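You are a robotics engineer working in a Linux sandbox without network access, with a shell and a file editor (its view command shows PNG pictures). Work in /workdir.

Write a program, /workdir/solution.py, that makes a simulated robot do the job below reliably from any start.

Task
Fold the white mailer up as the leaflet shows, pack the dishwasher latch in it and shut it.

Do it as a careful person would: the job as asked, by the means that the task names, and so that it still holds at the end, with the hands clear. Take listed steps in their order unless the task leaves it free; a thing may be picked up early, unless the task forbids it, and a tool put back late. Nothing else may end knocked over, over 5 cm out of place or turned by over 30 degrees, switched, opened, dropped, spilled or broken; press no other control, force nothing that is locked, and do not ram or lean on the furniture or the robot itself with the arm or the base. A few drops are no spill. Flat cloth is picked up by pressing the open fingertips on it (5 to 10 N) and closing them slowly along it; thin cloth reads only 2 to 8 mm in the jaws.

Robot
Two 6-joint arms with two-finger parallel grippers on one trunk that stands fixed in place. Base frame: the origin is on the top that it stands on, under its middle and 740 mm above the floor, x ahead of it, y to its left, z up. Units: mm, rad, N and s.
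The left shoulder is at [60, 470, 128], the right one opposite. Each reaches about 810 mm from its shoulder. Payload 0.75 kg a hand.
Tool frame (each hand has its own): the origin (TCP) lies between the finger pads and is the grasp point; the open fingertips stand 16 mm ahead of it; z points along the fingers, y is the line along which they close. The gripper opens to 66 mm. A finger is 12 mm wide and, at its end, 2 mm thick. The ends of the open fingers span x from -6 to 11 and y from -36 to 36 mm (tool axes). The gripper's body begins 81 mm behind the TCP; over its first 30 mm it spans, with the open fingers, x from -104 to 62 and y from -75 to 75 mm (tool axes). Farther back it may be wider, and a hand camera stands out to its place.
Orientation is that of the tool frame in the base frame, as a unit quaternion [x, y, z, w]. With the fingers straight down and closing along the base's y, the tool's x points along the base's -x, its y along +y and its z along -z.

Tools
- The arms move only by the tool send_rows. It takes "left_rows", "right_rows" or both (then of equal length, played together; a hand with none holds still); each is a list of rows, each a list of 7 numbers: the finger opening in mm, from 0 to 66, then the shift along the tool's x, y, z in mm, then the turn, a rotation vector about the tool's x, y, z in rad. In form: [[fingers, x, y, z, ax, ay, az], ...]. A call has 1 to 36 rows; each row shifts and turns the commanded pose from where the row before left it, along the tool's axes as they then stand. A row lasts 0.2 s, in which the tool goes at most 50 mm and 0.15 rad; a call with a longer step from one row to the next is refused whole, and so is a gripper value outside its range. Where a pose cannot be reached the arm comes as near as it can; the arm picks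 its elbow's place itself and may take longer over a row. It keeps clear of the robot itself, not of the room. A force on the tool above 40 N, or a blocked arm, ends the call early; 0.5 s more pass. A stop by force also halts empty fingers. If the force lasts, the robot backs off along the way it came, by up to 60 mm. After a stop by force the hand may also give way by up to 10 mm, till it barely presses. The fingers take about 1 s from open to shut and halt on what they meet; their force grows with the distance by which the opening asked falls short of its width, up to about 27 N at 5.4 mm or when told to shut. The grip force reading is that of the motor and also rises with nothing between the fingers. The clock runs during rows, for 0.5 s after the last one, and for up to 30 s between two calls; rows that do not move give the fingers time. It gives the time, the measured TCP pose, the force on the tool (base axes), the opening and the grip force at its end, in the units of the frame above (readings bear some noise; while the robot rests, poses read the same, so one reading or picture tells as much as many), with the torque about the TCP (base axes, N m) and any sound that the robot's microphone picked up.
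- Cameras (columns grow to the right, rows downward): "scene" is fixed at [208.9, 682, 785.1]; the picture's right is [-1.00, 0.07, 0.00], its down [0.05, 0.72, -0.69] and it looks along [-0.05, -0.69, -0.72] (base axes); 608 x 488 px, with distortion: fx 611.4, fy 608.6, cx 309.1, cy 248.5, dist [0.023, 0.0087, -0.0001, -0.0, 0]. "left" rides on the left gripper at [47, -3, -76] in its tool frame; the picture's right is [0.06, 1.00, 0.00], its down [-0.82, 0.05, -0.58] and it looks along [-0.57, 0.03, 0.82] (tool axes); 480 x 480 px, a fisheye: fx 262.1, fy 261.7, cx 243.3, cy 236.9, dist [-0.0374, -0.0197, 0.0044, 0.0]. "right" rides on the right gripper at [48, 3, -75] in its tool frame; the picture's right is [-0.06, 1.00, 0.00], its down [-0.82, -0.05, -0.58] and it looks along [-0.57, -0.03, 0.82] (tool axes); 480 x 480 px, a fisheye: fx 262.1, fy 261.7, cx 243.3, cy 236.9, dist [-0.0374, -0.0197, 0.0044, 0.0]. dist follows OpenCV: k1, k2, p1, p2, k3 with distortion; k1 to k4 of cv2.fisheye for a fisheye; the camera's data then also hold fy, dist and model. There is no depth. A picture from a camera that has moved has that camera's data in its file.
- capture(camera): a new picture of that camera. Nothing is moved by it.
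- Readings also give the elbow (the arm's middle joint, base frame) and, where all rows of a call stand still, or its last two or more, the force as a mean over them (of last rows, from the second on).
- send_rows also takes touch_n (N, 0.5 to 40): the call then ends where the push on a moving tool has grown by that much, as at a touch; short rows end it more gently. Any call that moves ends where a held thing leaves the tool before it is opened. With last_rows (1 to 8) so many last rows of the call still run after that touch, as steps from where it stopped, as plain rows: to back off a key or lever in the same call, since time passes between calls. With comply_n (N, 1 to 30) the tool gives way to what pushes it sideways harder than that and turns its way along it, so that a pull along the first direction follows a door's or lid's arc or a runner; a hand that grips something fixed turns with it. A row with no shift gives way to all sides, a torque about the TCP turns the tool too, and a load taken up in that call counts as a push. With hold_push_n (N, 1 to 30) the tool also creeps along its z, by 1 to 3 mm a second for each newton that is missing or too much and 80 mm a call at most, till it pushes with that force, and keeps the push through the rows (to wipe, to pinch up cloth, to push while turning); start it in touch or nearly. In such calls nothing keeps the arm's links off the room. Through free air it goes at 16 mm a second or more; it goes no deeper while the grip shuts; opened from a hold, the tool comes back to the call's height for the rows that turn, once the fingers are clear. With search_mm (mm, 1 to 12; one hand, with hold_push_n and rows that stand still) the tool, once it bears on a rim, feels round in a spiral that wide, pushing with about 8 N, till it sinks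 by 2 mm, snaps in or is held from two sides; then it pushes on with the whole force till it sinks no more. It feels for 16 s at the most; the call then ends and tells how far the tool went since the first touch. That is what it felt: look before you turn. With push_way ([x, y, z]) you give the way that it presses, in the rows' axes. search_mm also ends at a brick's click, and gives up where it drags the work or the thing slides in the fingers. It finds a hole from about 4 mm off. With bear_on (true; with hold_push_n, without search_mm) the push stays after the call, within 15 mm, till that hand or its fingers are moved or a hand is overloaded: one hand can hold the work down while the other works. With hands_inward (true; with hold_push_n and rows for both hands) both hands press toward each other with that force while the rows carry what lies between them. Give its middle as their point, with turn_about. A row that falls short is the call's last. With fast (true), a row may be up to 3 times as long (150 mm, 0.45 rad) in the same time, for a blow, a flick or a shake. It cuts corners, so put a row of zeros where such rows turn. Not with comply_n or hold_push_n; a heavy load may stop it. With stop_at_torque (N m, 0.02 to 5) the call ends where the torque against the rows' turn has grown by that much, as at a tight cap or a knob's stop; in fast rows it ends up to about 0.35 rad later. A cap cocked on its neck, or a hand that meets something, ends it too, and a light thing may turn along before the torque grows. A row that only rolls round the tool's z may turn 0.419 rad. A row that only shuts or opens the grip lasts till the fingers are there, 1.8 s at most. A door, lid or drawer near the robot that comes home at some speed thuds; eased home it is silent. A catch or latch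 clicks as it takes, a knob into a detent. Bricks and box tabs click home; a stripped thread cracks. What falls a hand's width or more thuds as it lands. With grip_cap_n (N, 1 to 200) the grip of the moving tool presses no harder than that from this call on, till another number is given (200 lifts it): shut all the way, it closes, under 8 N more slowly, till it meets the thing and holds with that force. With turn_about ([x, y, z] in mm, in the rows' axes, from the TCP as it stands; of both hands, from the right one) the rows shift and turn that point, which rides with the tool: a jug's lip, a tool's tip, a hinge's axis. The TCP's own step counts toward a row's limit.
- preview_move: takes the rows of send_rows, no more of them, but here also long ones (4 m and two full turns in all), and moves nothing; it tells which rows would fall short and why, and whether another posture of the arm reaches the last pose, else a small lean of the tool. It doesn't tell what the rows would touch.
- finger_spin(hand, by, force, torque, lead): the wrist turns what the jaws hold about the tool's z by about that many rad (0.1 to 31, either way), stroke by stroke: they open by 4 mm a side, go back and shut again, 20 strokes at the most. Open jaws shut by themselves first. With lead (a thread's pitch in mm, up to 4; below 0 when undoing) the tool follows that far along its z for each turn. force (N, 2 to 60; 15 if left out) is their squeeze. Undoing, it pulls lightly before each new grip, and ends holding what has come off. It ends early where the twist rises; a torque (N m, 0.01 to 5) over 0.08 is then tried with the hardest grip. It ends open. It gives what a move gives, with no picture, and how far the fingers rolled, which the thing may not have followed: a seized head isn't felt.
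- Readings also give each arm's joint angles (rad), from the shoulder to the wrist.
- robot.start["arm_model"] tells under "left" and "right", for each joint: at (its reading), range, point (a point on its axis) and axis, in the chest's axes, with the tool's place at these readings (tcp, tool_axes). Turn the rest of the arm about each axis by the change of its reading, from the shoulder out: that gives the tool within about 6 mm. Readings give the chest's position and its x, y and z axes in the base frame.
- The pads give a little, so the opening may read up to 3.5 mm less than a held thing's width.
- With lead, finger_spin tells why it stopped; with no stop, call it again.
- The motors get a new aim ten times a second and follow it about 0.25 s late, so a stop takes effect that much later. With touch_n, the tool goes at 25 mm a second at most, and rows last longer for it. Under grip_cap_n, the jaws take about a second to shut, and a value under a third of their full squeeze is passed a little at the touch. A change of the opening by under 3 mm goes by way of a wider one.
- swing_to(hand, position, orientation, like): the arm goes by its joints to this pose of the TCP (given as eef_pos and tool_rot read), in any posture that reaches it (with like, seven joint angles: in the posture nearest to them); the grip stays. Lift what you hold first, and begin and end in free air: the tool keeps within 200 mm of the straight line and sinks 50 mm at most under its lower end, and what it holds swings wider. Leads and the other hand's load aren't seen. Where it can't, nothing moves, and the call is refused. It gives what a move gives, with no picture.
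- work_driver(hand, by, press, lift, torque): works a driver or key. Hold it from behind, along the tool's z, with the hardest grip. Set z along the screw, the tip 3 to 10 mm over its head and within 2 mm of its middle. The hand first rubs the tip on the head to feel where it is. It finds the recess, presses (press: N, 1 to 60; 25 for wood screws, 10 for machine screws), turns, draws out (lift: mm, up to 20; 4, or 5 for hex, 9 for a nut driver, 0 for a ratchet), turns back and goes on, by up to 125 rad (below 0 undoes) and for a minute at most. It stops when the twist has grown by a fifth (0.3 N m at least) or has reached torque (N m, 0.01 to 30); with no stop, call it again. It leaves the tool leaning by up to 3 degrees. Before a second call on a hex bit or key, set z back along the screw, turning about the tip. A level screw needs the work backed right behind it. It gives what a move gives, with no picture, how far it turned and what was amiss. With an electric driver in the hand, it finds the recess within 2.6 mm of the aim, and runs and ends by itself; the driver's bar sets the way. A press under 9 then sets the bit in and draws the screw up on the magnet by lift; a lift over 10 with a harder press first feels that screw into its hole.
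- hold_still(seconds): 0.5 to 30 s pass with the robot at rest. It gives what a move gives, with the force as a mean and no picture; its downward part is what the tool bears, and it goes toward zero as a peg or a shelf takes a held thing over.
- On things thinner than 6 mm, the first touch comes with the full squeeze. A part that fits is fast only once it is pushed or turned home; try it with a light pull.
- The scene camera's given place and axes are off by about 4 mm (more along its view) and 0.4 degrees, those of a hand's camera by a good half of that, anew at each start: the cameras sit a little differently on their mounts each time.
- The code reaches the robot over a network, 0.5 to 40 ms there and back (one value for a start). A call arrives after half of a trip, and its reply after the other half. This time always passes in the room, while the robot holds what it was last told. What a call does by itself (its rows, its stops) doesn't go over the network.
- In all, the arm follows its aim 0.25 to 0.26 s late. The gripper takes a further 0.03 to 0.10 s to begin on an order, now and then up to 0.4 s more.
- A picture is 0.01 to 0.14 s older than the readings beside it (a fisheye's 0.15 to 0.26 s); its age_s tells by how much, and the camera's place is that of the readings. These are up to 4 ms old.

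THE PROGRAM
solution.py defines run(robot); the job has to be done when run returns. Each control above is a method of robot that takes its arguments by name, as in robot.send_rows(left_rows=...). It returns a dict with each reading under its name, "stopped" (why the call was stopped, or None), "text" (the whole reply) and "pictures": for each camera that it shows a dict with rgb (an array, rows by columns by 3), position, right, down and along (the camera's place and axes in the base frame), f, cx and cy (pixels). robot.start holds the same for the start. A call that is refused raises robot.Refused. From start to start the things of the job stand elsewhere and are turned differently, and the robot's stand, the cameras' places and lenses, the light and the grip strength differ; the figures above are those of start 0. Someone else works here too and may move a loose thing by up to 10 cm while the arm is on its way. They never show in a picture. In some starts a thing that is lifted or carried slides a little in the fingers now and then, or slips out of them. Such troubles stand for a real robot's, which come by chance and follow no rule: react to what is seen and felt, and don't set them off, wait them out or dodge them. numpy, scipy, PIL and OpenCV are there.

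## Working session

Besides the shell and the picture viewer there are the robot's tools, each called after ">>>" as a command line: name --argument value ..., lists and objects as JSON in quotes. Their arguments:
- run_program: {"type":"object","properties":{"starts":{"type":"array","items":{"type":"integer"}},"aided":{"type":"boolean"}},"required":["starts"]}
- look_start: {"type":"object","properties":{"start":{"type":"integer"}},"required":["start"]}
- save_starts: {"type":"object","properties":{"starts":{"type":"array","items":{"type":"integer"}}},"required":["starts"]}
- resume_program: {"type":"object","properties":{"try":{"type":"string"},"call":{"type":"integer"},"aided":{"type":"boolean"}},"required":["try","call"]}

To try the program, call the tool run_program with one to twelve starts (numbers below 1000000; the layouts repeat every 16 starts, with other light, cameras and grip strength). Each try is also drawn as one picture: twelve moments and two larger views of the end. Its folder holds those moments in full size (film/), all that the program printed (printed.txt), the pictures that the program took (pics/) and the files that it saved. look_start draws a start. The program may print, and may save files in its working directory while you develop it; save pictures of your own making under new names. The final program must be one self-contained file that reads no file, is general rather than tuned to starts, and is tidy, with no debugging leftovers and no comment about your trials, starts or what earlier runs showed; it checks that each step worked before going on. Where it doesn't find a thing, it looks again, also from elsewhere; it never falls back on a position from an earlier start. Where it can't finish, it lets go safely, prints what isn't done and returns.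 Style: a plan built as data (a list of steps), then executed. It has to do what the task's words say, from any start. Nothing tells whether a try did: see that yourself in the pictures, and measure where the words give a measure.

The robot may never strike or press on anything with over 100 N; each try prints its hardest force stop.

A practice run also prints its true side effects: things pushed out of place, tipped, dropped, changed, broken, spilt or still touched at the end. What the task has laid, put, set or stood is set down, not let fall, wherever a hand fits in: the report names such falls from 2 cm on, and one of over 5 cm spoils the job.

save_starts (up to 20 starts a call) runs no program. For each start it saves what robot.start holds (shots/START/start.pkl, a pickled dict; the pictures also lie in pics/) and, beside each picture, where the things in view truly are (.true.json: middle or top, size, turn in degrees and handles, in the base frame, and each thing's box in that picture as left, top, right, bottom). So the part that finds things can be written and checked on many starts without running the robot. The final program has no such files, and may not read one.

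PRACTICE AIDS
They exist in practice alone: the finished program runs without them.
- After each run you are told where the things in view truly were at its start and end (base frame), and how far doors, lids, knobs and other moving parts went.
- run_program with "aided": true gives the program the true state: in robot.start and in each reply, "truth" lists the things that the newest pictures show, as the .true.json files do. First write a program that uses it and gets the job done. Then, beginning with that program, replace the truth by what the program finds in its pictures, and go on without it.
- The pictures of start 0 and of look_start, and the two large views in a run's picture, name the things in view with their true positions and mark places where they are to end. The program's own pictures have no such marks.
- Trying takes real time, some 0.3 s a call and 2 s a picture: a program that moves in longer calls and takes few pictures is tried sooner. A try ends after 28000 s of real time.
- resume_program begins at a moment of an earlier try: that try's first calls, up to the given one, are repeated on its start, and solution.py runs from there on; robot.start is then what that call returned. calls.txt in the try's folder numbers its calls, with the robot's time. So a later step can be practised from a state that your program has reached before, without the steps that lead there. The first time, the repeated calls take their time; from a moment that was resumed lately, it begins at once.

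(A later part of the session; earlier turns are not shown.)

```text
truly, parts that move: white mailer right front ear turns from 90 (shut) to 0 (open) degrees: -0 at the start, -24.4 to 160 on the way, 89.7 at the end; white mailer left front ear turns from 90 (shut) to 0 (open) degrees: -0 at the start, -24.4 to 158.6 on the way, 89.4 at the end; white mailer front wall turns from 90 (shut) to 0 (open) degrees: 0 at the start, 0 to 144.9 on the way, 85 at the end; white mailer right inner wall turns from 90 (shut) to 0 (open) degrees: 0 at the start, 0 to 110 on the way, 87.5 at the end; white mailer left outer wall turns from 90 (shut) to 0 (open) degrees: -0 at the start, -0 to 90.2 on the way, 89.5 at the end; white mailer right wall top turns from 90 (shut) to 0 (open) degrees: 0 at the start, 0 to 98 on the way, 91.7 at the end; white mailer left wall top turns from 90 (shut) to 0 (open) degrees: 0 at the start, 0 to 100.8 on the way, 82.2 at the end; white mailer right outer wall turns from 90 (shut) to 0 (open) degrees: -0 at the start, -0.1 to 90.9 on the way, 89.5 at the end
The latch is packed and the mailer is shut.

start 114: the program ran to its end; ended at 1071 s after 526 calls; force stops 0; side effects: none; picture: runs/079_start114/film.png
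truly, at the start (base frame, mm): white mailer middle [227.0, 16.0, 2.0], turned 117.0 degrees; dishwasher latch middle [97.0, 273.0, 12.0], turned -6.0 degrees; white mailer inside top [223.0, 14.0, 3.0], turned 117.0 degrees; white mailer right front ear middle [247.0, 154.0, 2.0], turned to -0.0 degrees (shut 90.0, open 0.0); white mailer right inner wall middle [148.0, 173.0, 2.0], turned to 0.0 degrees (shut 90.0, open 0.0); white mailer right wall top middle [160.0, 148.0, 2.0], turned to 0.0 degrees (shut 90.0, open 0.0); white mailer left inner wall middle [306.0, -142.0, 2.0], turned to 0.0 degrees (shut 90.0, open 0.0); white mailer right outer wall middle [173.0, 122.0, 2.0], turned to -0.0 degrees (shut 90.0, open 0.0); white mailer left wall top middle [294.0, -116.0, 2.0], turned to 0.0 degrees (shut 90.0, open 0.0); white mailer front wall middle [300.0, 53.0, 2.0], turned to 0.0 degrees (shut 90.0, open 0.0); white mailer left back ear middle [206.0, -123.0, 2.0], turned to 0.0 degrees (shut 90.0, open 0.0); white mailer left outer wall middle [281.0, -91.0, 2.0], turned to -0.0 degrees (shut 90.0, open 0.0)
truly, at the end (base frame, mm): white mailer right wall top middle [237.0, 45.0, 53.0], turned to 85.3 degrees (shut 90.0, open 0.0); white mailer left wall top middle [160.0, -118.0, 53.0], turned to 81.5 degrees (shut 90.0, open 0.0); white mailer right lid wing middle [233.0, 36.0, 32.0], turned to 93.3 degrees (shut 90.0, open 0.0); white mailer right outer wall middle [238.0, 48.0, 27.0], turned to 89.5 degrees (shut 90.0, open 0.0); white mailer right inner wall middle [235.0, 42.0, 28.0], turned to 93.8 degrees (shut 90.0, open 0.0); white mailer left lid wing middle [164.0, -110.0, 32.0], turned to 92.7 degrees (shut 90.0, open 0.0); white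 mailer left inner wall middle [162.0, -115.0, 29.0], turned to 97.6 degrees (shut 90.0, open 0.0); white mailer left outer wall middle [159.0, -121.0, 27.0], turned to 89.5 degrees (shut 90.0, open 0.0); white mailer lid middle [198.0, -37.0, 50.0], turned to 90.9 degrees (shut 90.0, open 0.0); white mailer front wall middle [252.0, -62.0, 27.0], turned to 84.2 degrees (shut 90.0, open 0.0); white mailer tuck flap middle [247.0, -59.0, 26.0], turned to 88.4 degrees (shut 90.0, open 0.0); white mailer back wall middle [148.0, -13.0, 27.0], turned to 91.5 degrees (shut 90.0, open 0.0)
truly, parts that move: white mailer right front ear turns from 90 (shut) to 0 (open) degrees: -0 at the start, -27 to 156.5 on the way, 89.6 at the end; white mailer right inner wall turns from 90 (shut) to 0 (open) degrees: 0 at the start, 0 to 109.3 on the way, 93.8 at the end; white mailer right wall top turns from 90 (shut) to 0 (open) degrees: 0 at the start, 0 to 96.6 on the way, 85.3 at the end; white mailer left inner wall turns from 90 (shut) to 0 (open) degrees: 0 at the start, 0 to 109.4 on the way, 97.6 at the end; white mailer right outer wall turns from 90 (shut) to 0 (open) degrees: -0 at the start, -0.1 to 90.7 on the way, 89.5 at the end; white mailer left wall top turns from 90 (shut) to 0 (open) degrees: 0 at the start, 0 to 103.2 on the way, 81.5 at the end; white mailer front wall turns from 90 (shut) to 0 (open) degrees: 0 at the start, 0 to 145.8 on the way, 84.2 at the end; white mailer left back ear turns from 90 (shut) to 0 (open) degrees: 0 at the start, -6.8 to 154.6 on the way, 89.5 at the end
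The latch is packed and the mailer is shut.

start 115: the program ran to its end; ended at 1082 s after 537 calls; force stops 0; side effects: none; picture: runs/079_start115/film.png
truly, at the start (base frame, mm): white mailer middle [184.0, -114.0, 2.0], turned 78.0 degrees; dishwasher latch middle [182.0, 199.0, 12.0], turned 51.0 degrees; white mailer inside top [180.0, -113.0, 3.0], turned 78.0 degrees; white mailer right front ear middle [286.0, -18.0, 2.0], turned to -0.0 degrees (shut 90.0, open 0.0); white mailer right inner wall middle [220.0, 59.0, 2.0], turned to 0.0 degrees (shut 90.0, open 0.0); white mailer front wall middle [264.0, -130.0, 2.0], turned to 0.0 degrees (shut 90.0, open 0.0); white mailer left front ear middle [239.0, -242.0, 2.0], turned to -0.0 degrees (shut 90.0, open 0.0); white mailer right wall top middle [214.0, 31.0, 2.0], turned to 0.0 degrees (shut 90.0, open 0.0); white mailer right outer wall middle [208.0, 3.0, 2.0], turned to -0.0 degrees (shut 90.0, open 0.0); white mailer left outer wall middle [159.0, -230.0, 2.0], turned to -0.0 degrees (shut 90.0, open 0.0); white mailer left wall top middle [154.0, -258.0, 2.0], turned to 0.0 degrees (shut 90.0, open 0.0); white mailer right back ear middle [128.0, 15.0, 2.0], turned to 0.0 degrees (shut 90.0, open 0.0); white mailer left inner wall middle [148.0, -286.0, 2.0], turned to 0.0 degrees (shut 90.0, open 0.0); white mailer back wall middle [103.0, -97.0, 2.0], turned to -0.0 degrees (shut 90.0, open 0.0); white mailer left back ear middle [81.0, -209.0, 2.0], turned to 0.0 degrees (shut 90.0, open 0.0); white mailer right lid wing middle [44.0, 18.0, 2.0], turned to 0.0 degrees (shut 90.0, open 0.0)
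truly, at the end (base frame, mm): white mailer right wall top middle [236.0, 44.0, 53.0], turned to 81.8 degrees (shut 90.0, open 0.0); white mailer left wall top middle [162.0, -121.0, 53.0], turned to 82.4 degrees (shut 90.0, open 0.0); white mailer right lid wing middle [233.0, 36.0, 32.0], turned to 91.8 degrees (shut 90.0, open 0.0); white mailer right outer wall middle [237.0, 47.0, 27.0], turned to 89.5 degrees (shut 90.0, open 0.0); white mailer right inner wall middle [234.0, 40.0, 28.0], turned to 97.3 degrees (shut 90.0, open 0.0); white mailer left lid wing middle [166.0, -113.0, 32.0], turned to 91.8 degrees (shut 90.0, open 0.0); white mailer left inner wall middle [163.0, -117.0, 28.0], turned to 96.7 degrees (shut 90.0, open 0.0); white mailer left outer wall middle [160.0, -124.0, 27.0], turned to 89.5 degrees (shut 90.0, open 0.0); white mailer lid middle [199.0, -38.0, 50.0], turned to 91.0 degrees (shut 90.0, open 0.0); white mailer front wall middle [252.0, -63.0, 27.0], turned to 84.9 degrees (shut 90.0, open 0.0); white mailer tuck flap middle [248.0, -60.0, 26.0], turned to 88.4 degrees (shut 90.0, open 0.0); white mailer back wall middle [148.0, -15.0, 27.0], turned to 91.4 degrees (shut 90.0, open 0.0)
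truly, parts that move: white mailer right front ear turns from 90 (shut) to 0 (open) degrees: -0 at the start, -24.3 to 158.6 on the way, 89.6 at the end; white mailer right inner wall turns from 90 (shut) to 0 (open) degrees: 0 at the start, 0 to 109.2 on the way, 97.3 at the end; white mailer front wall turns from 90 (shut) to 0 (open) degrees: 0 at the start, 0 to 144.9 on the way, 84.9 at the end; white mailer left front ear turns from 90 (shut) to 0 (open) degrees: -0 at the start, -24.3 to 159.2 on the way, 89.4 at the end; white mailer right wall top turns from 90 (shut) to 0 (open) degrees: 0 at the start, 0 to 92.4 on the way, 81.8 at the end; white mailer right outer wall turns from 90 (shut) to 0 (open) degrees: -0 at the start, -0.1 to 90.4 on the way, 89.5 at the end; white mailer left outer wall turns from 90 (shut) to 0 (open) degrees: -0 at the start, -0 to 89.9 on the way, 89.5 at the end; white mailer left wall top turns from 90 (shut) to 0 (open) degrees: 0 at the start, 0 to 103.6 on the way, 82.4 at the end
The latch is packed and the mailer is shut.

start 132: the program ran to its end; ended at 1270 s after 671 calls; force stops 0; side effects: none; picture: runs/079_start132/film.png
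truly, at the start (base frame, mm): white mailer middle [128.0, 219.0, 2.0], turned -125.0 degrees; dishwasher latch middle [124.0, -192.0, 12.0], turned 49.0 degrees; white mailer inside top [132.0, 216.0, 3.0], turned -125.0 degrees; mailer leaflet middle [459.0, 30.0, 133.0], turned -106.0 degrees; white mailer tuck flap middle [324.0, 80.0, 2.0], turned to -0.0 degrees (shut 90.0, open 0.0); white mailer right lid wing middle [204.0, 42.0, 2.0], turned to 0.0 degrees (shut 90.0, open 0.0); white mailer lid middle [261.0, 125.0, 2.0], turned to -0.0 degrees (shut 90.0, open 0.0); white mailer right back ear middle [128.0, 78.0, 2.0], turned to 0.0 degrees (shut 90.0, open 0.0); white mailer back wall middle [195.0, 171.0, 2.0], turned to -0.0 degrees (shut 90.0, open 0.0); white mailer left lid wing middle [320.0, 206.0, 2.0], turned to 0.0 degrees (shut 90.0, open 0.0); white mailer left inner wall middle [230.0, 362.0, 2.0], turned to 0.0 degrees (shut 90.0, open 0.0); white mailer left wall top middle [214.0, 339.0, 2.0], turned to 0.0 degrees (shut 90.0, open 0.0); white mailer left outer wall middle [197.0, 316.0, 2.0], turned to -0.0 degrees (shut 90.0, open 0.0); white mailer right outer wall middle [60.0, 121.0, 2.0], turned to -0.0 degrees (shut 90.0, open 0.0); white mailer left back ear middle [260.0, 265.0, 2.0], turned to 0.0 degrees (shut 90.0, open 0.0); white mailer right wall top middle [43.0, 98.0, 2.0], turned to 0.0 degrees (shut 90.0, open 0.0)
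truly, at the end (base frame, mm): white mailer middle [198.0, -34.0, 2.0], turned 66.0 degrees; white mailer inside top [194.0, -32.0, 3.0], turned 66.0 degrees; white mailer left wall top middle [160.0, -116.0, 53.0], turned to 83.0 degrees (shut 90.0, open 0.0); white mailer right wall top middle [235.0, 48.0, 53.0], turned to 82.3 degrees (shut 90.0, open 0.0); white mailer lid middle [197.0, -34.0, 50.0], turned to 90.9 degrees (shut 90.0, open 0.0); white mailer left lid wing middle [165.0, -108.0, 32.0], turned to 93.0 degrees (shut 90.0, open 0.0); white mailer front wall middle [251.0, -58.0, 27.0], turned to 85.7 degrees (shut 90.0, open 0.0); white mailer tuck flap middle [247.0, -56.0, 26.0], turned to 88.5 degrees (shut 90.0, open 0.0); white mailer left inner wall middle [162.0, -112.0, 28.0], turned to 96.1 degrees (shut 90.0, open 0.0); white mailer right lid wing middle [232.0, 40.0, 32.0], turned to 92.4 degrees (shut 90.0, open 0.0); white mailer right outer wall middle [236.0, 51.0, 27.0], turned to 89.5 degrees (shut 90.0, open 0.0); white mailer left outer wall middle [159.0, -119.0, 27.0], turned to 89.5 degrees (shut 90.0, open 0.0); white mailer right inner wall middle [233.0, 45.0, 28.0], turned to 96.8 degrees (shut 90.0, open 0.0); mailer leaflet middle [454.0, 30.0, 133.0], turned -106.0 degrees; white mailer back wall middle [147.0, -11.0, 27.0], turned to 91.5 degrees (shut 90.0, open 0.0)
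truly, parts that move: white mailer tuck flap turns from 90 (shut) to 0 (open) degrees: -0 at the start, -0 to 94.9 on the way, 88.5 at the end; white mailer right lid wing turns from 90 (shut) to 0 (open) degrees: 0 at the start, 0 to 154.2 on the way, 92.4 at the end; white mailer lid turns from 90 (shut) to 0 (open) degrees: -0 at the start, -3.1 to 91 on the way, 90.9 at the end; white mailer right back ear turns from 90 (shut) to 0 (open) degrees: 0 at the start, -5.7 to 149.5 on the way, 89.5 at the end; white mailer back wall turns from 90 (shut) to 0 (open) degrees: -0 at the start, -0 to 91.5 on the way, 91.5 at the end; white mailer left lid wing turns from 90 (shut) to 0 (open) degrees: 0 at the start, 0 to 155.3 on the way, 93 at the end; white mailer left inner wall turns from 90 (shut) to 0 (open) degrees: 0 at the start, 0 to 109.9 on the way, 96.1 at the end; white mailer left wall top turns from 90 (shut) to 0 (open) degrees: 0 at the start, 0 to 97.7 on the way, 83 at the end
Trying to slide the blank to the edge of the table: the blank did not come along.
The latch is packed and the mailer is shut.
```

```bash
cd /workdir && ls runs | tail -20 && cmp solution.py runs/079_start116/solution.py && echo same && wc solution.py && ls runs/079_start116 runs/079_start116/film
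```

```text
078_start104
078_start109
078_start4
078_start84
078_start92
078_start97
078_start98
078_start99
079_start105
079_start106
079_start107
079_start108
079_start110
079_start111
079_start112
079_start113
079_start114
079_start115
079_start116
079_start132
same
 1731 10601 84101 solution.py
runs/079_start116:
calls.txt
film
film.png
pics
printed.txt
solution.py

runs/079_start116/film:
00_0s.png
01_38s.png
02_91s.png
03_136s.png
04_189s.png
05_265s.png
06_437s.png
07_607s.png
08_751s.png
09_887s.png
10_1099s.png
11_1284s.png
```

View /workdir/runs/079_start116/film.png

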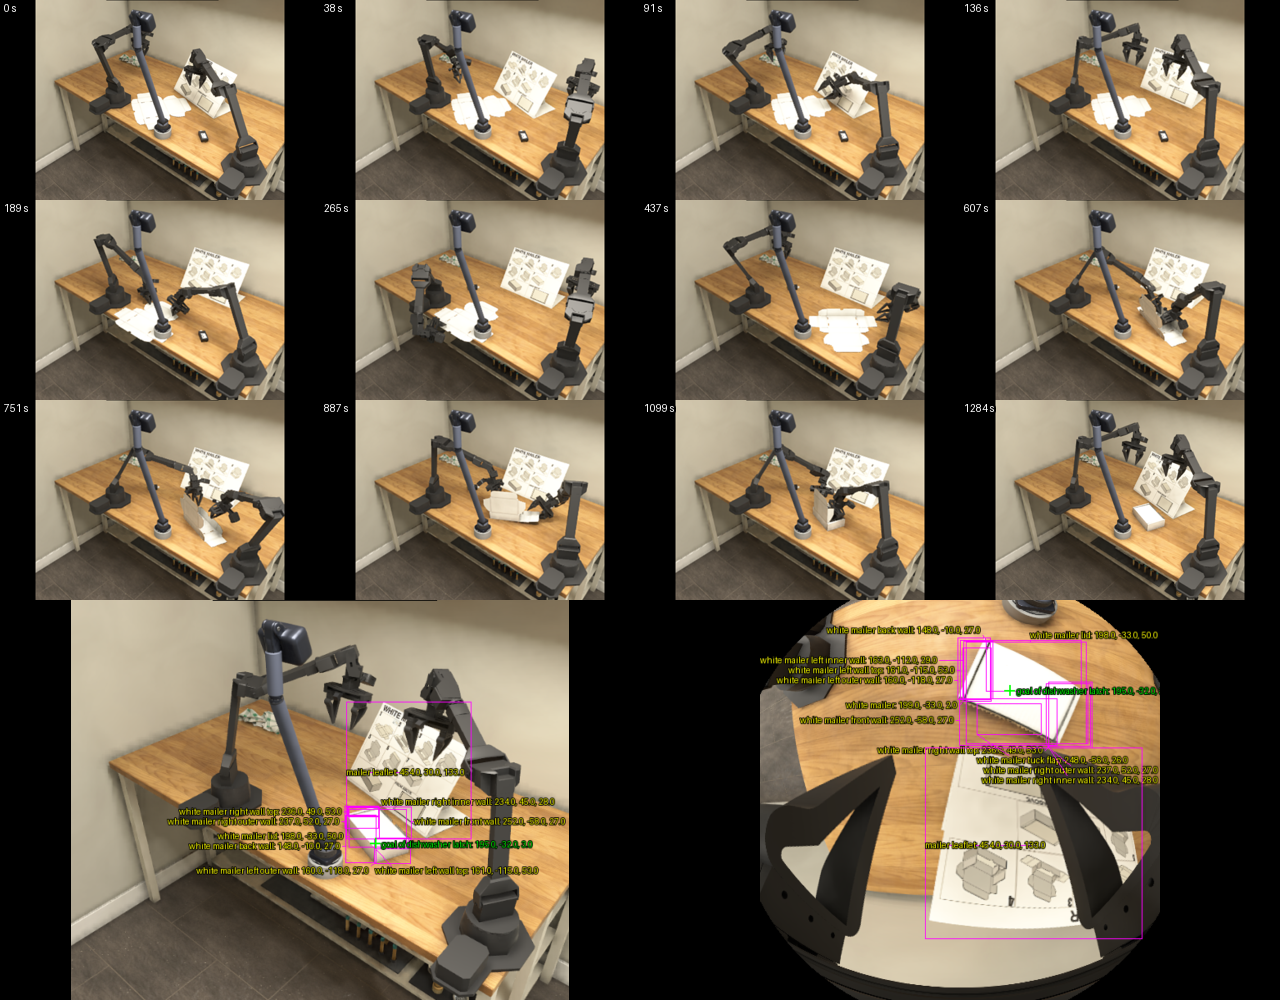

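View /workdir/runs/079_start105/film.png

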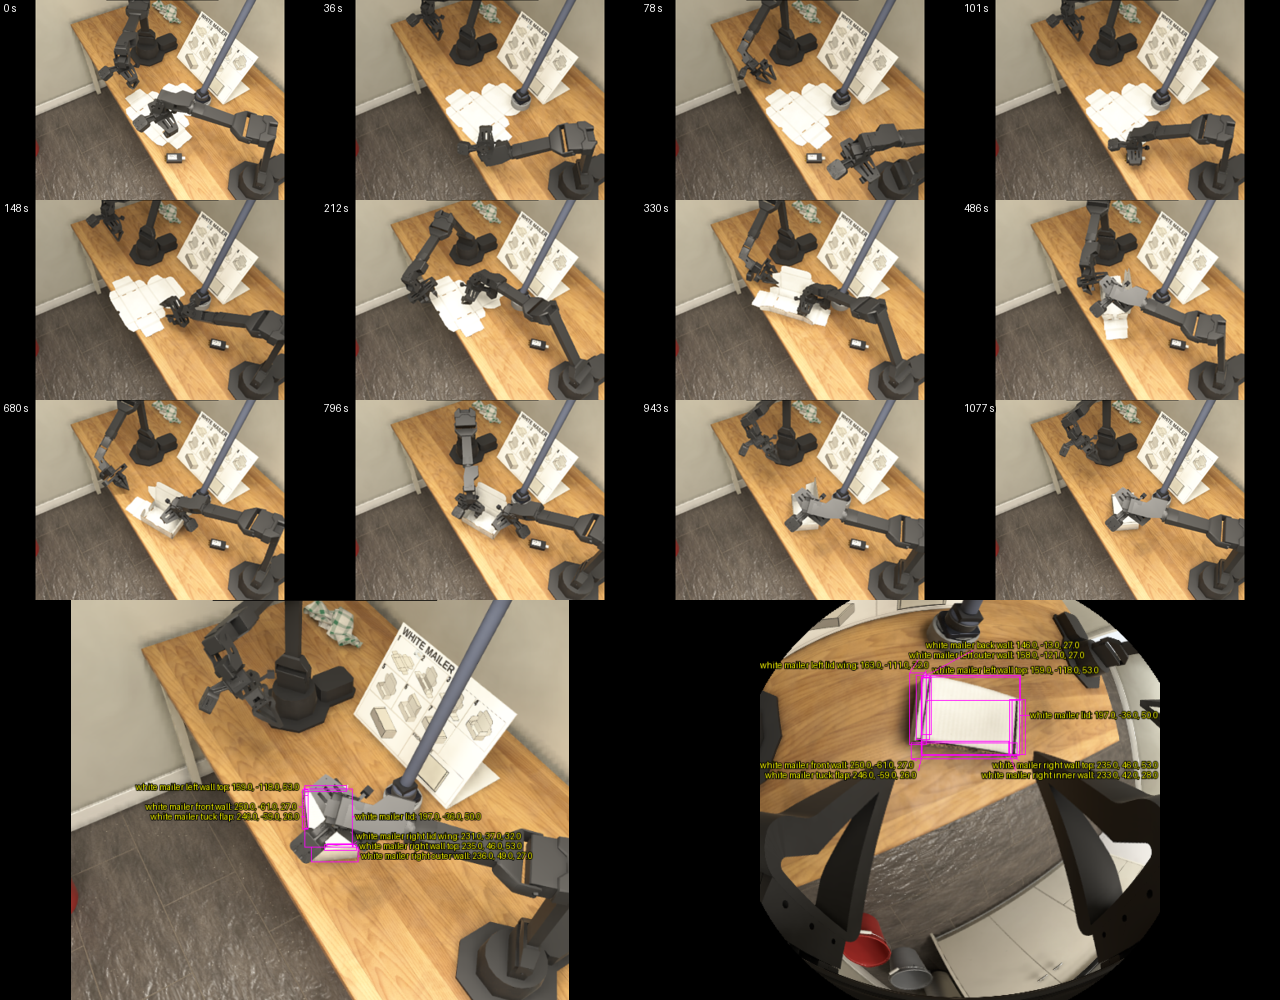

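```bash
cd /workdir && sed -n 1,420p solution.py
```

```text
"""Fold the white mailer, pack the dishwasher latch in it and shut it.

Lengths are mm, forces N and angles degrees (joint angles rad). The hand cameras find the
mailer, calibrate the arms on it and check every step. PLAN, at the end, lists the steps.
"""
import re
from collections import namedtuple
from contextlib import suppress

import cv2
import numpy as np
from scipy.optimize import least_squares
from scipy.spatial.distance import cdist
from scipy.spatial.transform import Rotation


class Failed(Exception):
    """A step did not do what it should."""


def require(condition, trouble):
    if not condition:
        raise Failed(trouble)


# ---------------------------------------------------------------- geometry

def heading(deg):
    return np.array([np.cos(np.radians(deg)), np.sin(np.radians(deg))])


def rot(vector):
    return cv2.Rodrigues(np.asarray(vector, float))[0]


def rotvec(matrix):
    return Rotation.from_matrix(matrix).as_rotvec()


def Rx(deg):
    return rot([np.radians(deg), 0, 0])


def Ry(deg):
    return rot([0, np.radians(deg), 0])


def Rz(deg):
    return rot([0, 0, np.radians(deg)])


def tool(tilt, azimuth, roll):
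    """Fingers leaning by tilt from straight down toward azimuth; at roll 0 they close level."""
    return Rz(azimuth) @ Ry(180 - tilt) @ Rz(roll)


# ---------------------------------------------------------------- arms

SIDE, OTHER = {'left': 1, 'right': -1}, {'left': 'right', 'right': 'left'}
UPPER_ARM, FOREARM, HAND, ELBOW_BEND = 305.9, 300.0, 200.0, 0.1961
LIMITS = np.array([[-3.05, 3.05], [-1.81, 1.22], [0.04, 3.10], [-3.05, 3.05], [-1.83, 2.19], [-3.05, 3.05]])
JOINT_GIVE = np.radians([0.14, 0.14, 0.25, 0.6, 0.6, 1.0])  # per N m
TIP = np.array([2.5, 0, 16])  # between the fingertips, in tool axes
OPEN, FULL_GRIP = 66, 200
ASIDE = (0.45, -0.05, 1.45)  # shoulder and elbow joints that hold the hand high and out of the way
POLE = np.array([(-0.27 * z, 0, z) for z in range(0, 500, 25)])  # the robot's trunk
POLE_RADII = np.where(POLE[:, 2] < 110, 60, 35)


def shoulder(hand):
    return np.array([60., 470 * SIDE[hand], 128])


def chain(hand, q):
    """TCP, tool axes, and a point on each joint's axis with that axis."""
    s = -SIDE[hand]
    base = shoulder(hand)
    R0 = rot([0, 0, s * q[0]])
    elbow = base + R0 @ rot([0, q[1] + ELBOW_BEND, 0])[:, 2] * UPPER_ARM
    R2 = R0 @ rot([0, q[1] + q[2], 0])
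    wrist = elbow + R2[:, 2] * FOREARM
    R3 = R2 @ rot([0, 0, s * q[3]])
    R5 = R3 @ rot([0, q[4], 0]) @ rot([0, 0, s * q[5]])
    points = np.array([base, base, elbow, wrist, wrist, wrist])
    axes = np.array([[0, 0, s], R0[:, 1], R0[:, 1], s * R2[:, 2], R3[:, 1], s * R5[:, 2]])
    return wrist + R5[:, 2] * HAND, R5, points, axes


def forward(hand, q):
    return chain(hand, q)[:2]


def inverse(hand, p, R):
    """The postures that put the TCP at p with the axes R."""
    s = -SIDE[hand]
    w = p - R[:, 2] * HAND - shoulder(hand)
    cosine = (w @ w - UPPER_ARM ** 2 - FOREARM ** 2) / (2 * UPPER_ARM * FOREARM)
    if abs(cosine) > 1:
        return []
    bend, azimuth = np.arccos(cosine), np.arctan2(w[1], w[0])
    lean = np.arctan2(np.hypot(w[0], w[1]), w[2]) - np.arctan2(FOREARM * np.sin(bend), UPPER_ARM + FOREARM * cosine)
    W = (rot([0, 0, azimuth]) @ rot([0, lean + bend, 0])).T @ R
    postures = [np.array([s * azimuth, lean - ELBOW_BEND, bend + ELBOW_BEND, s * np.arctan2(k * W[1, 2], k * W[0, 2]),
                          k * np.arccos(np.clip(W[2, 2], -1, 1)), s * np.arctan2(k * W[2, 1], -k * W[2, 0])])
                for k in (1, -1)]
    return [q for q in postures if leeway(q) >= 0]


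def leeway(q):
    return min((q - LIMITS[:, 0]).min(), (LIMITS[:, 1] - q).min())


def nearest(postures, q):
    return min(postures, key=lambda other: abs(other - q).sum())


def slack(hand, q):
    """How far each joint sags under the arm's weight, and how far it sticks by friction."""
    _, R, points, axes = chain(hand, q)
    masses = [(0.8, points[1:3].mean(0), 1), (0.8, points[2:4].mean(0), 3), (0.9, points[3] + R @ [-10, 0, 70], 5)]
    load = np.zeros(6)
    for mass, centre, last in masses:
        arm = centre - points
        load += (np.arange(6) <= last) * mass * 9.8e-3 * (axes[:, 1] * arm[:, 0] - axes[:, 0] * arm[:, 1])
    sag = np.array([0, 0.11, -0.4, 0, 0, 0]) + [0, 0.135, 0.265, 0.75, 0.5, 0] * load
    return np.radians(sag), np.radians([0.28, 0.16 + 0.072 * abs(load[1]), 0.48, 0.17, 0.13, 0.25])


def hull(hand, q, gap):
    """Centres and radii of balls that enclose the hand and the forearm."""
    p, R, points, _ = chain(hand, q)
    half = [(2, gap / 2 + 2, 10, 8), (2, gap / 2 + 8, -15, 17), (2, gap / 2 + 16, -48, 27), (-5, 45, -88, 35)]
    balls = np.array(half + [(x, -y, z, r) for x, y, z, r in half]
                     + [(-75, 0, -110, 48), (47, 0, -88, 30), (0, 0, -130, 42)])
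    return np.vstack([p + balls[:, :3] @ R.T, np.linspace(points[2], points[3], 6)]), np.r_[balls[:, 3], [45] * 6]


def legs(hand, start, end):
    """The swing between two postures, cut into legs that stay near a straight line."""
    track = np.array([forward(hand, q)[0] for q in np.linspace(start, end, 9)])
    bulge = np.linalg.norm(track - np.linspace(track[0], track[-1], 9), axis=1).max()
    if bulge < 170 and track[:, 2].min() > track[[0, -1], 2].min() - 40:
        return [end]
    middle = start + 0.45 * (end - start)
    return legs(hand, start, middle) + legs(hand, middle, end)


class Pose:
    """The tool point `at` lies at p, the tool has the axes R and pushes with `push`."""

    def __init__(self, p, R, gap=0, push=(0, 0, 0), at=TIP):
        self.p, self.R, self.gap = np.array(p, float), R, gap
        self.push, self.at = np.array(push, float), np.array(at, float)

    @property
    def tcp(self):
        return self.p - self.R @ self.at

    def but(self, **changes):
        return Pose(**{**vars(self), **changes})

    def shifted(self, x=0, y=0, z=0):
        return self.but(p=self.p + [x, y, z])

    def pressing(self, force):
        return self.but(push=(0, 0, -force))

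    def turned(self, R):
        return Pose(R @ self.p, R @ self.R, self.gap, R @ self.push, self.at)

    def mirrored(self):
        S = np.diag([1., -1, 1])
        return Pose(S @ self.p, S @ self.R @ S, self.gap, S @ self.push, S @ self.at)

    def toward(self, goal, share):
        start = self.tcp + self.R @ goal.at
        return Pose(start + (goal.p - start) * share, self.R @ rot(rotvec(self.R.T @ goal.R) * share),
                    self.gap + (goal.gap - self.gap) * share, self.push + (goal.push - self.push) * share, goal.at)


def finger(R, direction, gap):
    """The tip of that finger which lies toward the direction, in tool axes."""
    return TIP + [0, np.sign(R[:, 1] @ direction) * gap / 2, 0]


class Arm:
    """Turns wanted poses into commands that allow for sag, friction, load and the joints' offsets."""

    def __init__(self, hand, reply):
        self.hand = hand
        self.offsets = np.zeros(6)  # true minus read joint angles
        self.mount = np.zeros(6)  # true minus given place and turn of the camera
        self.read(reply)
        self.grip = OPEN if self.gap > 60 else max(0., self.gap)
        self.stay()

    def read(self, reply):
        q = np.delete(reply[self.hand + '_joint angles'], 2)
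        R = Rotation.from_quat(reply[self.hand + '_tool_rot']).as_matrix()
        same = nearest(inverse(self.hand, np.array(reply[self.hand + '_eef_pos']), R) or [q], q)
        self.q = (q + same) / 2 if abs(same - q).max() < 0.004 else q
        self.gap = reply[self.hand + '_finger_gap']

    def stay(self):
        """Aim at where the arm is; gives the joint command that keeps it there."""
        p, R = forward(self.hand, self.q + self.offsets)
        return self.aim(Pose(p + R @ TIP, R, self.grip), self.q, np.zeros(6))

    def aim(self, pose, q, drag, wind=0):
        sag, stick = slack(self.hand, q)
        joints = q - sag + stick * drag + wind
        self.pose, self.wanted, self.drag, self.wind = pose, q, drag, wind
        self.command = forward(self.hand, joints)
        return joints

    def row(self, pose):
        postures = inverse(self.hand, pose.tcp, pose.R)
        require(postures, f'the {self.hand} hand cannot reach')
        q = nearest(postures, self.wanted) - self.offsets
        require(abs(q - self.wanted).max() < 1, f'the {self.hand} wrist is at its limit')
        _, _, points, axes = chain(self.hand, q)
        wind = np.cross(axes, pose.p - points) @ pose.push / 1000 * JOINT_GIVE
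        drag = np.clip(self.drag + (q + wind - self.wanted - self.wind) / np.radians(0.08), -1, 1)
        p, R = self.command
        self.aim(pose, q, drag, wind)
        if abs(pose.gap - self.grip) > 3.1 or pose.gap in (0, OPEN):  # smaller changes would open the jaws first
            self.grip = float(np.clip(pose.gap, 0, OPEN))
        return [self.grip, *(R.T @ (self.command[0] - p)).tolist(), *rotvec(R.T @ self.command[1]).tolist()]

    def posture(self, path):
        """The posture for the path's first pose from which the rest is followed best, or None."""
        def merit(q):
            worst, twist = leeway(q), abs(q[3])
            for a, b in zip(path, path[1:]):
                for pose in (a.toward(b, share) for share in (0.25, 0.5, 0.75, 1)):
                    q, before = nearest(inverse(self.hand, pose.tcp, pose.R) or [q + 9], q), q
                    if abs(q - before).max() > 1.3:
                        return -1
                    worst = min(worst, leeway(q))
            return min(worst, 0.25) - 0.01 * twist
        return max(inverse(self.hand, path[0].tcp, path[0].R), key=merit, default=None)

    def miss(self):
        """Where the tool point is, less where it should be."""
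        p, R = forward(self.hand, self.q + self.offsets)
        return p + R @ self.pose.at - self.pose.p


class Arms:
    """Both arms, moved through poses in the base frame."""

    def __init__(self, robot):
        self.robot = robot
        self.arm = {hand: Arm(hand, robot.start) for hand in SIDE}
        self.clicks = 0

    def call(self, control, **arguments):
        try:
            reply = getattr(self.robot, control)(**arguments)
        except self.robot.Refused as refusal:
            raise Failed(f'{control} was refused: {refusal}')
        for arm in self.arm.values():
            arm.read(reply)
        self.clicks += str(reply.get('heard')).count('click')
        return reply

    def wait(self, seconds):
        self.call('hold_still', seconds=seconds)

    def set_grip(self, hand, gap, force=FULL_GRIP):
        """Move the fingers alone; from now on they squeeze with this force at most."""
        arm = self.arm[hand]
        arm.grip, arm.pose = float(gap), arm.pose.but(gap=gap)
        self.call('send_rows', grip_cap_n=force, **{hand + '_rows': [[arm.grip, 0, 0, 0, 0, 0, 0]]})

    def move(self, speed=120, **paths):
        """Each hand follows its list of poses in straight legs, in step with the other."""
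        steps = {hand: [] for hand in paths}
        last = {hand: self.arm[hand].pose for hand in paths}
        for i in range(max(map(len, paths.values()))):
            legs = {hand: (last[hand], path[min(i, len(path) - 1)]) for hand, path in paths.items()}
            need = max(max(np.linalg.norm(b.tcp - a.tcp) / (0.2 * speed), abs(b.gap - a.gap) / 14,
                           np.linalg.norm(rotvec(a.R.T @ b.R)) / min(0.11, 0.002 * speed),
                           np.linalg.norm(b.push - a.push) / 4) for a, b in legs.values())
            count = max(1, int(np.ceil(need - 1e-6)))
            for hand, (a, b) in legs.items():
                steps[hand] += [a.toward(b, (k + 1) / count) for k in range(count)]
                last[hand] = b
        total = len(next(iter(steps.values())))
        for i in range(0, total, 36):
            idle = {hand: [arm.pose] for hand, arm in self.arm.items() if hand not in paths}
            rows = {hand + '_rows': [self.arm[hand].row(pose) for pose in poses[i:i + 36]]
                    for hand, poses in steps.items()}
            reply = self.call('send_rows', **rows)
            stop, short = reply['stopped'], re.search(r'out of reach.*short by ([\d.]+) mm', reply['text'])
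            if stop or short:
                # A flap that brushes both fingers counts as a held thing, so that stop is no failure.
                require(not stop or 'left the tool' in stop, f'the move was stopped: {stop}')
                require(not short or float(short[1]) < 8, 'a pose is out of reach')
                self.settle()
                if idle:
                    self.move(**idle)
                row = re.search(r'row (\d+)', stop or short[0])
                done = i + max(1, int(row[1]) - bool(stop) if row else 1)
                if done < total:
                    self.move(speed, **{hand: poses[done:] for hand, poses in steps.items()})
                return

    def settle(self):
        """After a stop the robot's commanded poses are unknown: set them anew, where the hands are."""
        for hand, arm in self.arm.items():
            self.send_joints(hand, arm.stay())

    def swing(self, hand, path, obstacles):
        """By the joints to the path's first pose, in a posture that suits the rest of it."""
        arm, goal = self.arm[hand], path[0]
        q = arm.posture(path)
        require(q is not None, f'the {hand} hand cannot reach')
        q = q - arm.offsets
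        route = self.route(hand, q, obstacles)
        stations = [arm.q] + [station for a, b in zip(route, route[1:]) for station in legs(hand, a, b)]
        for station in stations[1:-1]:
            self.send_joints(hand, station - slack(hand, station)[0])
        self.send_joints(hand, arm.aim(goal.but(gap=arm.pose.gap), q, np.sign(q - stations[-2])))
        if goal.gap != arm.pose.gap:
            self.move(**{hand: [goal]})

    def route(self, hand, goal, obstacles):
        """The postures on the clearest way to the goal: straight, or by way of the arm drawn up or aside."""
        arm, other = self.arm[hand], self.arm[OTHER[hand]]
        centres, radii = hull(other.hand, other.q + other.offsets, other.gap)
        centres, radii = np.vstack([centres, POLE, obstacles]), np.r_[radii, [25] * len(POLE), [4] * len(obstacles)]

        def clearance(route):
            balls = [hull(hand, q + arm.offsets, arm.gap) for a, b in zip(route, route[1:])
                     for q in np.linspace(a, b, 12)[1:]][:-1]
            return min(min((cdist(own, centres) - size[:, None] - radii).min(), (own[:, 2] - size).min())
                       for own, size in balls)

        def detours(q):
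            return [[], [np.maximum(q - [0, 0.22, 0, 0, 0, 0], LIMITS[:, 0])], [np.r_[ASIDE, q[3:]]]]

        routes = [[arm.q, *first, *second, goal] for first in detours(arm.q) for second in detours(goal)]
        if clearance(routes[0]) > 20:
            return routes[0]
        return max(routes, key=lambda route: min(clearance(route), 20) - 2 * len(route))

    def send_joints(self, hand, joints):
        p, R = forward(hand, joints)
        self.call('swing_to', hand=hand, position=p.tolist(), orientation=Rotation.from_matrix(R).as_quat().tolist(),
                  like=np.insert(joints, 2, 0).tolist())


# ---------------------------------------------------------------- the mailer
# Its frame has the origin under the middle of the base, x toward the front wall and z up.
# A name's + or - tells the side (y). A shape maps panel names to hinge angles.

CARD = 3
Panel = namedtuple('Panel', 'parent hinge axis outline')
Place = namedtuple('Place', 'x y yaw')


def blank():
    panels = {}

    def add(name, parent, hinge, axis, outline):
        panels[name] = Panel(parent, np.array([*hinge, CARD / 2]), np.array([*axis, 0.]), np.array(outline, float))

    def both(half):
        return half + [(x, -y) for x, y in half[::-1]]

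    notch = [tuple([107, 0] + 10.3 * heading(180 - a)) for a in (15, 40, 65, 90)]
    add('base', None, (0, 0), (0, 1), both([(56.5, 90), (56.5, 93.4), (-56.5, 93.4), (-56.5, 90)]))
    add('front', 'base', (56.5, 0), (0, -1), both(notch + [(107, 90), (56.5, 90)]))
    add('back', 'base', (-56.5, 0), (0, 1), both([(-56.5, 90), (-107.7, 90), (-107.7, 82)]))
    add('lid', 'back', (-107.7, 0), (0, 1), both([(-107.7, 82), (-218, 82), (-218, 76.5)]))
    add('tuck', 'lid', (-218, 0), (0, 1),
        both([(-218, 76.5), (-245, 76.5), (-253.5, 73.5), (-259.5, 67.5), (-262, 59)]))
    ear = [(59.5, 90), (104, 90), (103, 116), (88.5, 141), (62.5, 141), (59.5, 138)]
    tabs = [(53.5, 151.1), (51, 198.5), (40, 198.5), (39, 201.5), (20, 201.5), (19, 198.5)]
    for s, side in ((1, '+'), (-1, '-')):
        for name, parent, hinge, outline in (
                ('front ear', 'front', 90, ear),
                ('back ear', 'back', 90, [(-x, y) for x, y in ear[::-1]]),
                ('outer', 'base', 93.4, [(-57, 93.4), (57, 93.4), (57, 144.4), (-57, 144.4)]),
                ('top', 'outer' + side, 144.4, [(-54, 144.4), (54, 144.4), (54, 151.1), (-54, 151.1)]),
                ('inner', 'top' + side, 151.1, tabs + [(-x, y) for x, y in tabs[::-1]]),
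                ('wing', 'lid', 82, [(-209.5, 82), (-109.5, 82), (-112, 90), (-118, 98), (-129, 107.5),
                                     (-156, 123), (-196, 123)])):
            add(name + side, parent, (0, s * hinge), (s, 0), [(x, s * y) for x, y in outline][::s])
    return panels


PANELS = blank()
SLOTS = [np.array([(a * 18, b * 83.5), (a * 41, b * 83.5), (a * 41, b * 87.8), (a * 18, b * 87.8)])[::-a * b]
         for a in (1, -1) for b in (1, -1)]


def along(outline, step):
    """Points on a closed outline at most `step` apart, and the edge's direction at each."""
    points, directions = [], []
    for a, b in zip(outline, np.roll(outline, -1, 0)):
        length = np.linalg.norm(b - a)
        count = int(np.ceil(length / step))
        points += [a + (b - a) * k / count for k in range(count)]
        directions += [(b - a) / length] * count
    return np.array(points), np.array(directions)


def flat_edges():
    """Points on the free edges of the flat blank's upper face, with their outward normals."""
    points, normals = [], []
    for outline, step in [(panel.outline, 4) for panel in PANELS.values()] + [(slot, 2) for slot in SLOTS]:
        for p, t in zip(*along(outline, step)):
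            p, n = p + 0.3 * step * t, np.array([t[1], -t[0]])
            if step == 2 or all(cv2.pointPolygonTest(np.float32(panel.outline), tuple(p + 0.5 * n), False) < 0
                                for panel in PANELS.values()):
                points.append([*p, CARD])
                normals.append([*n, 0])
    return np.array(points), np.array(normals)
```

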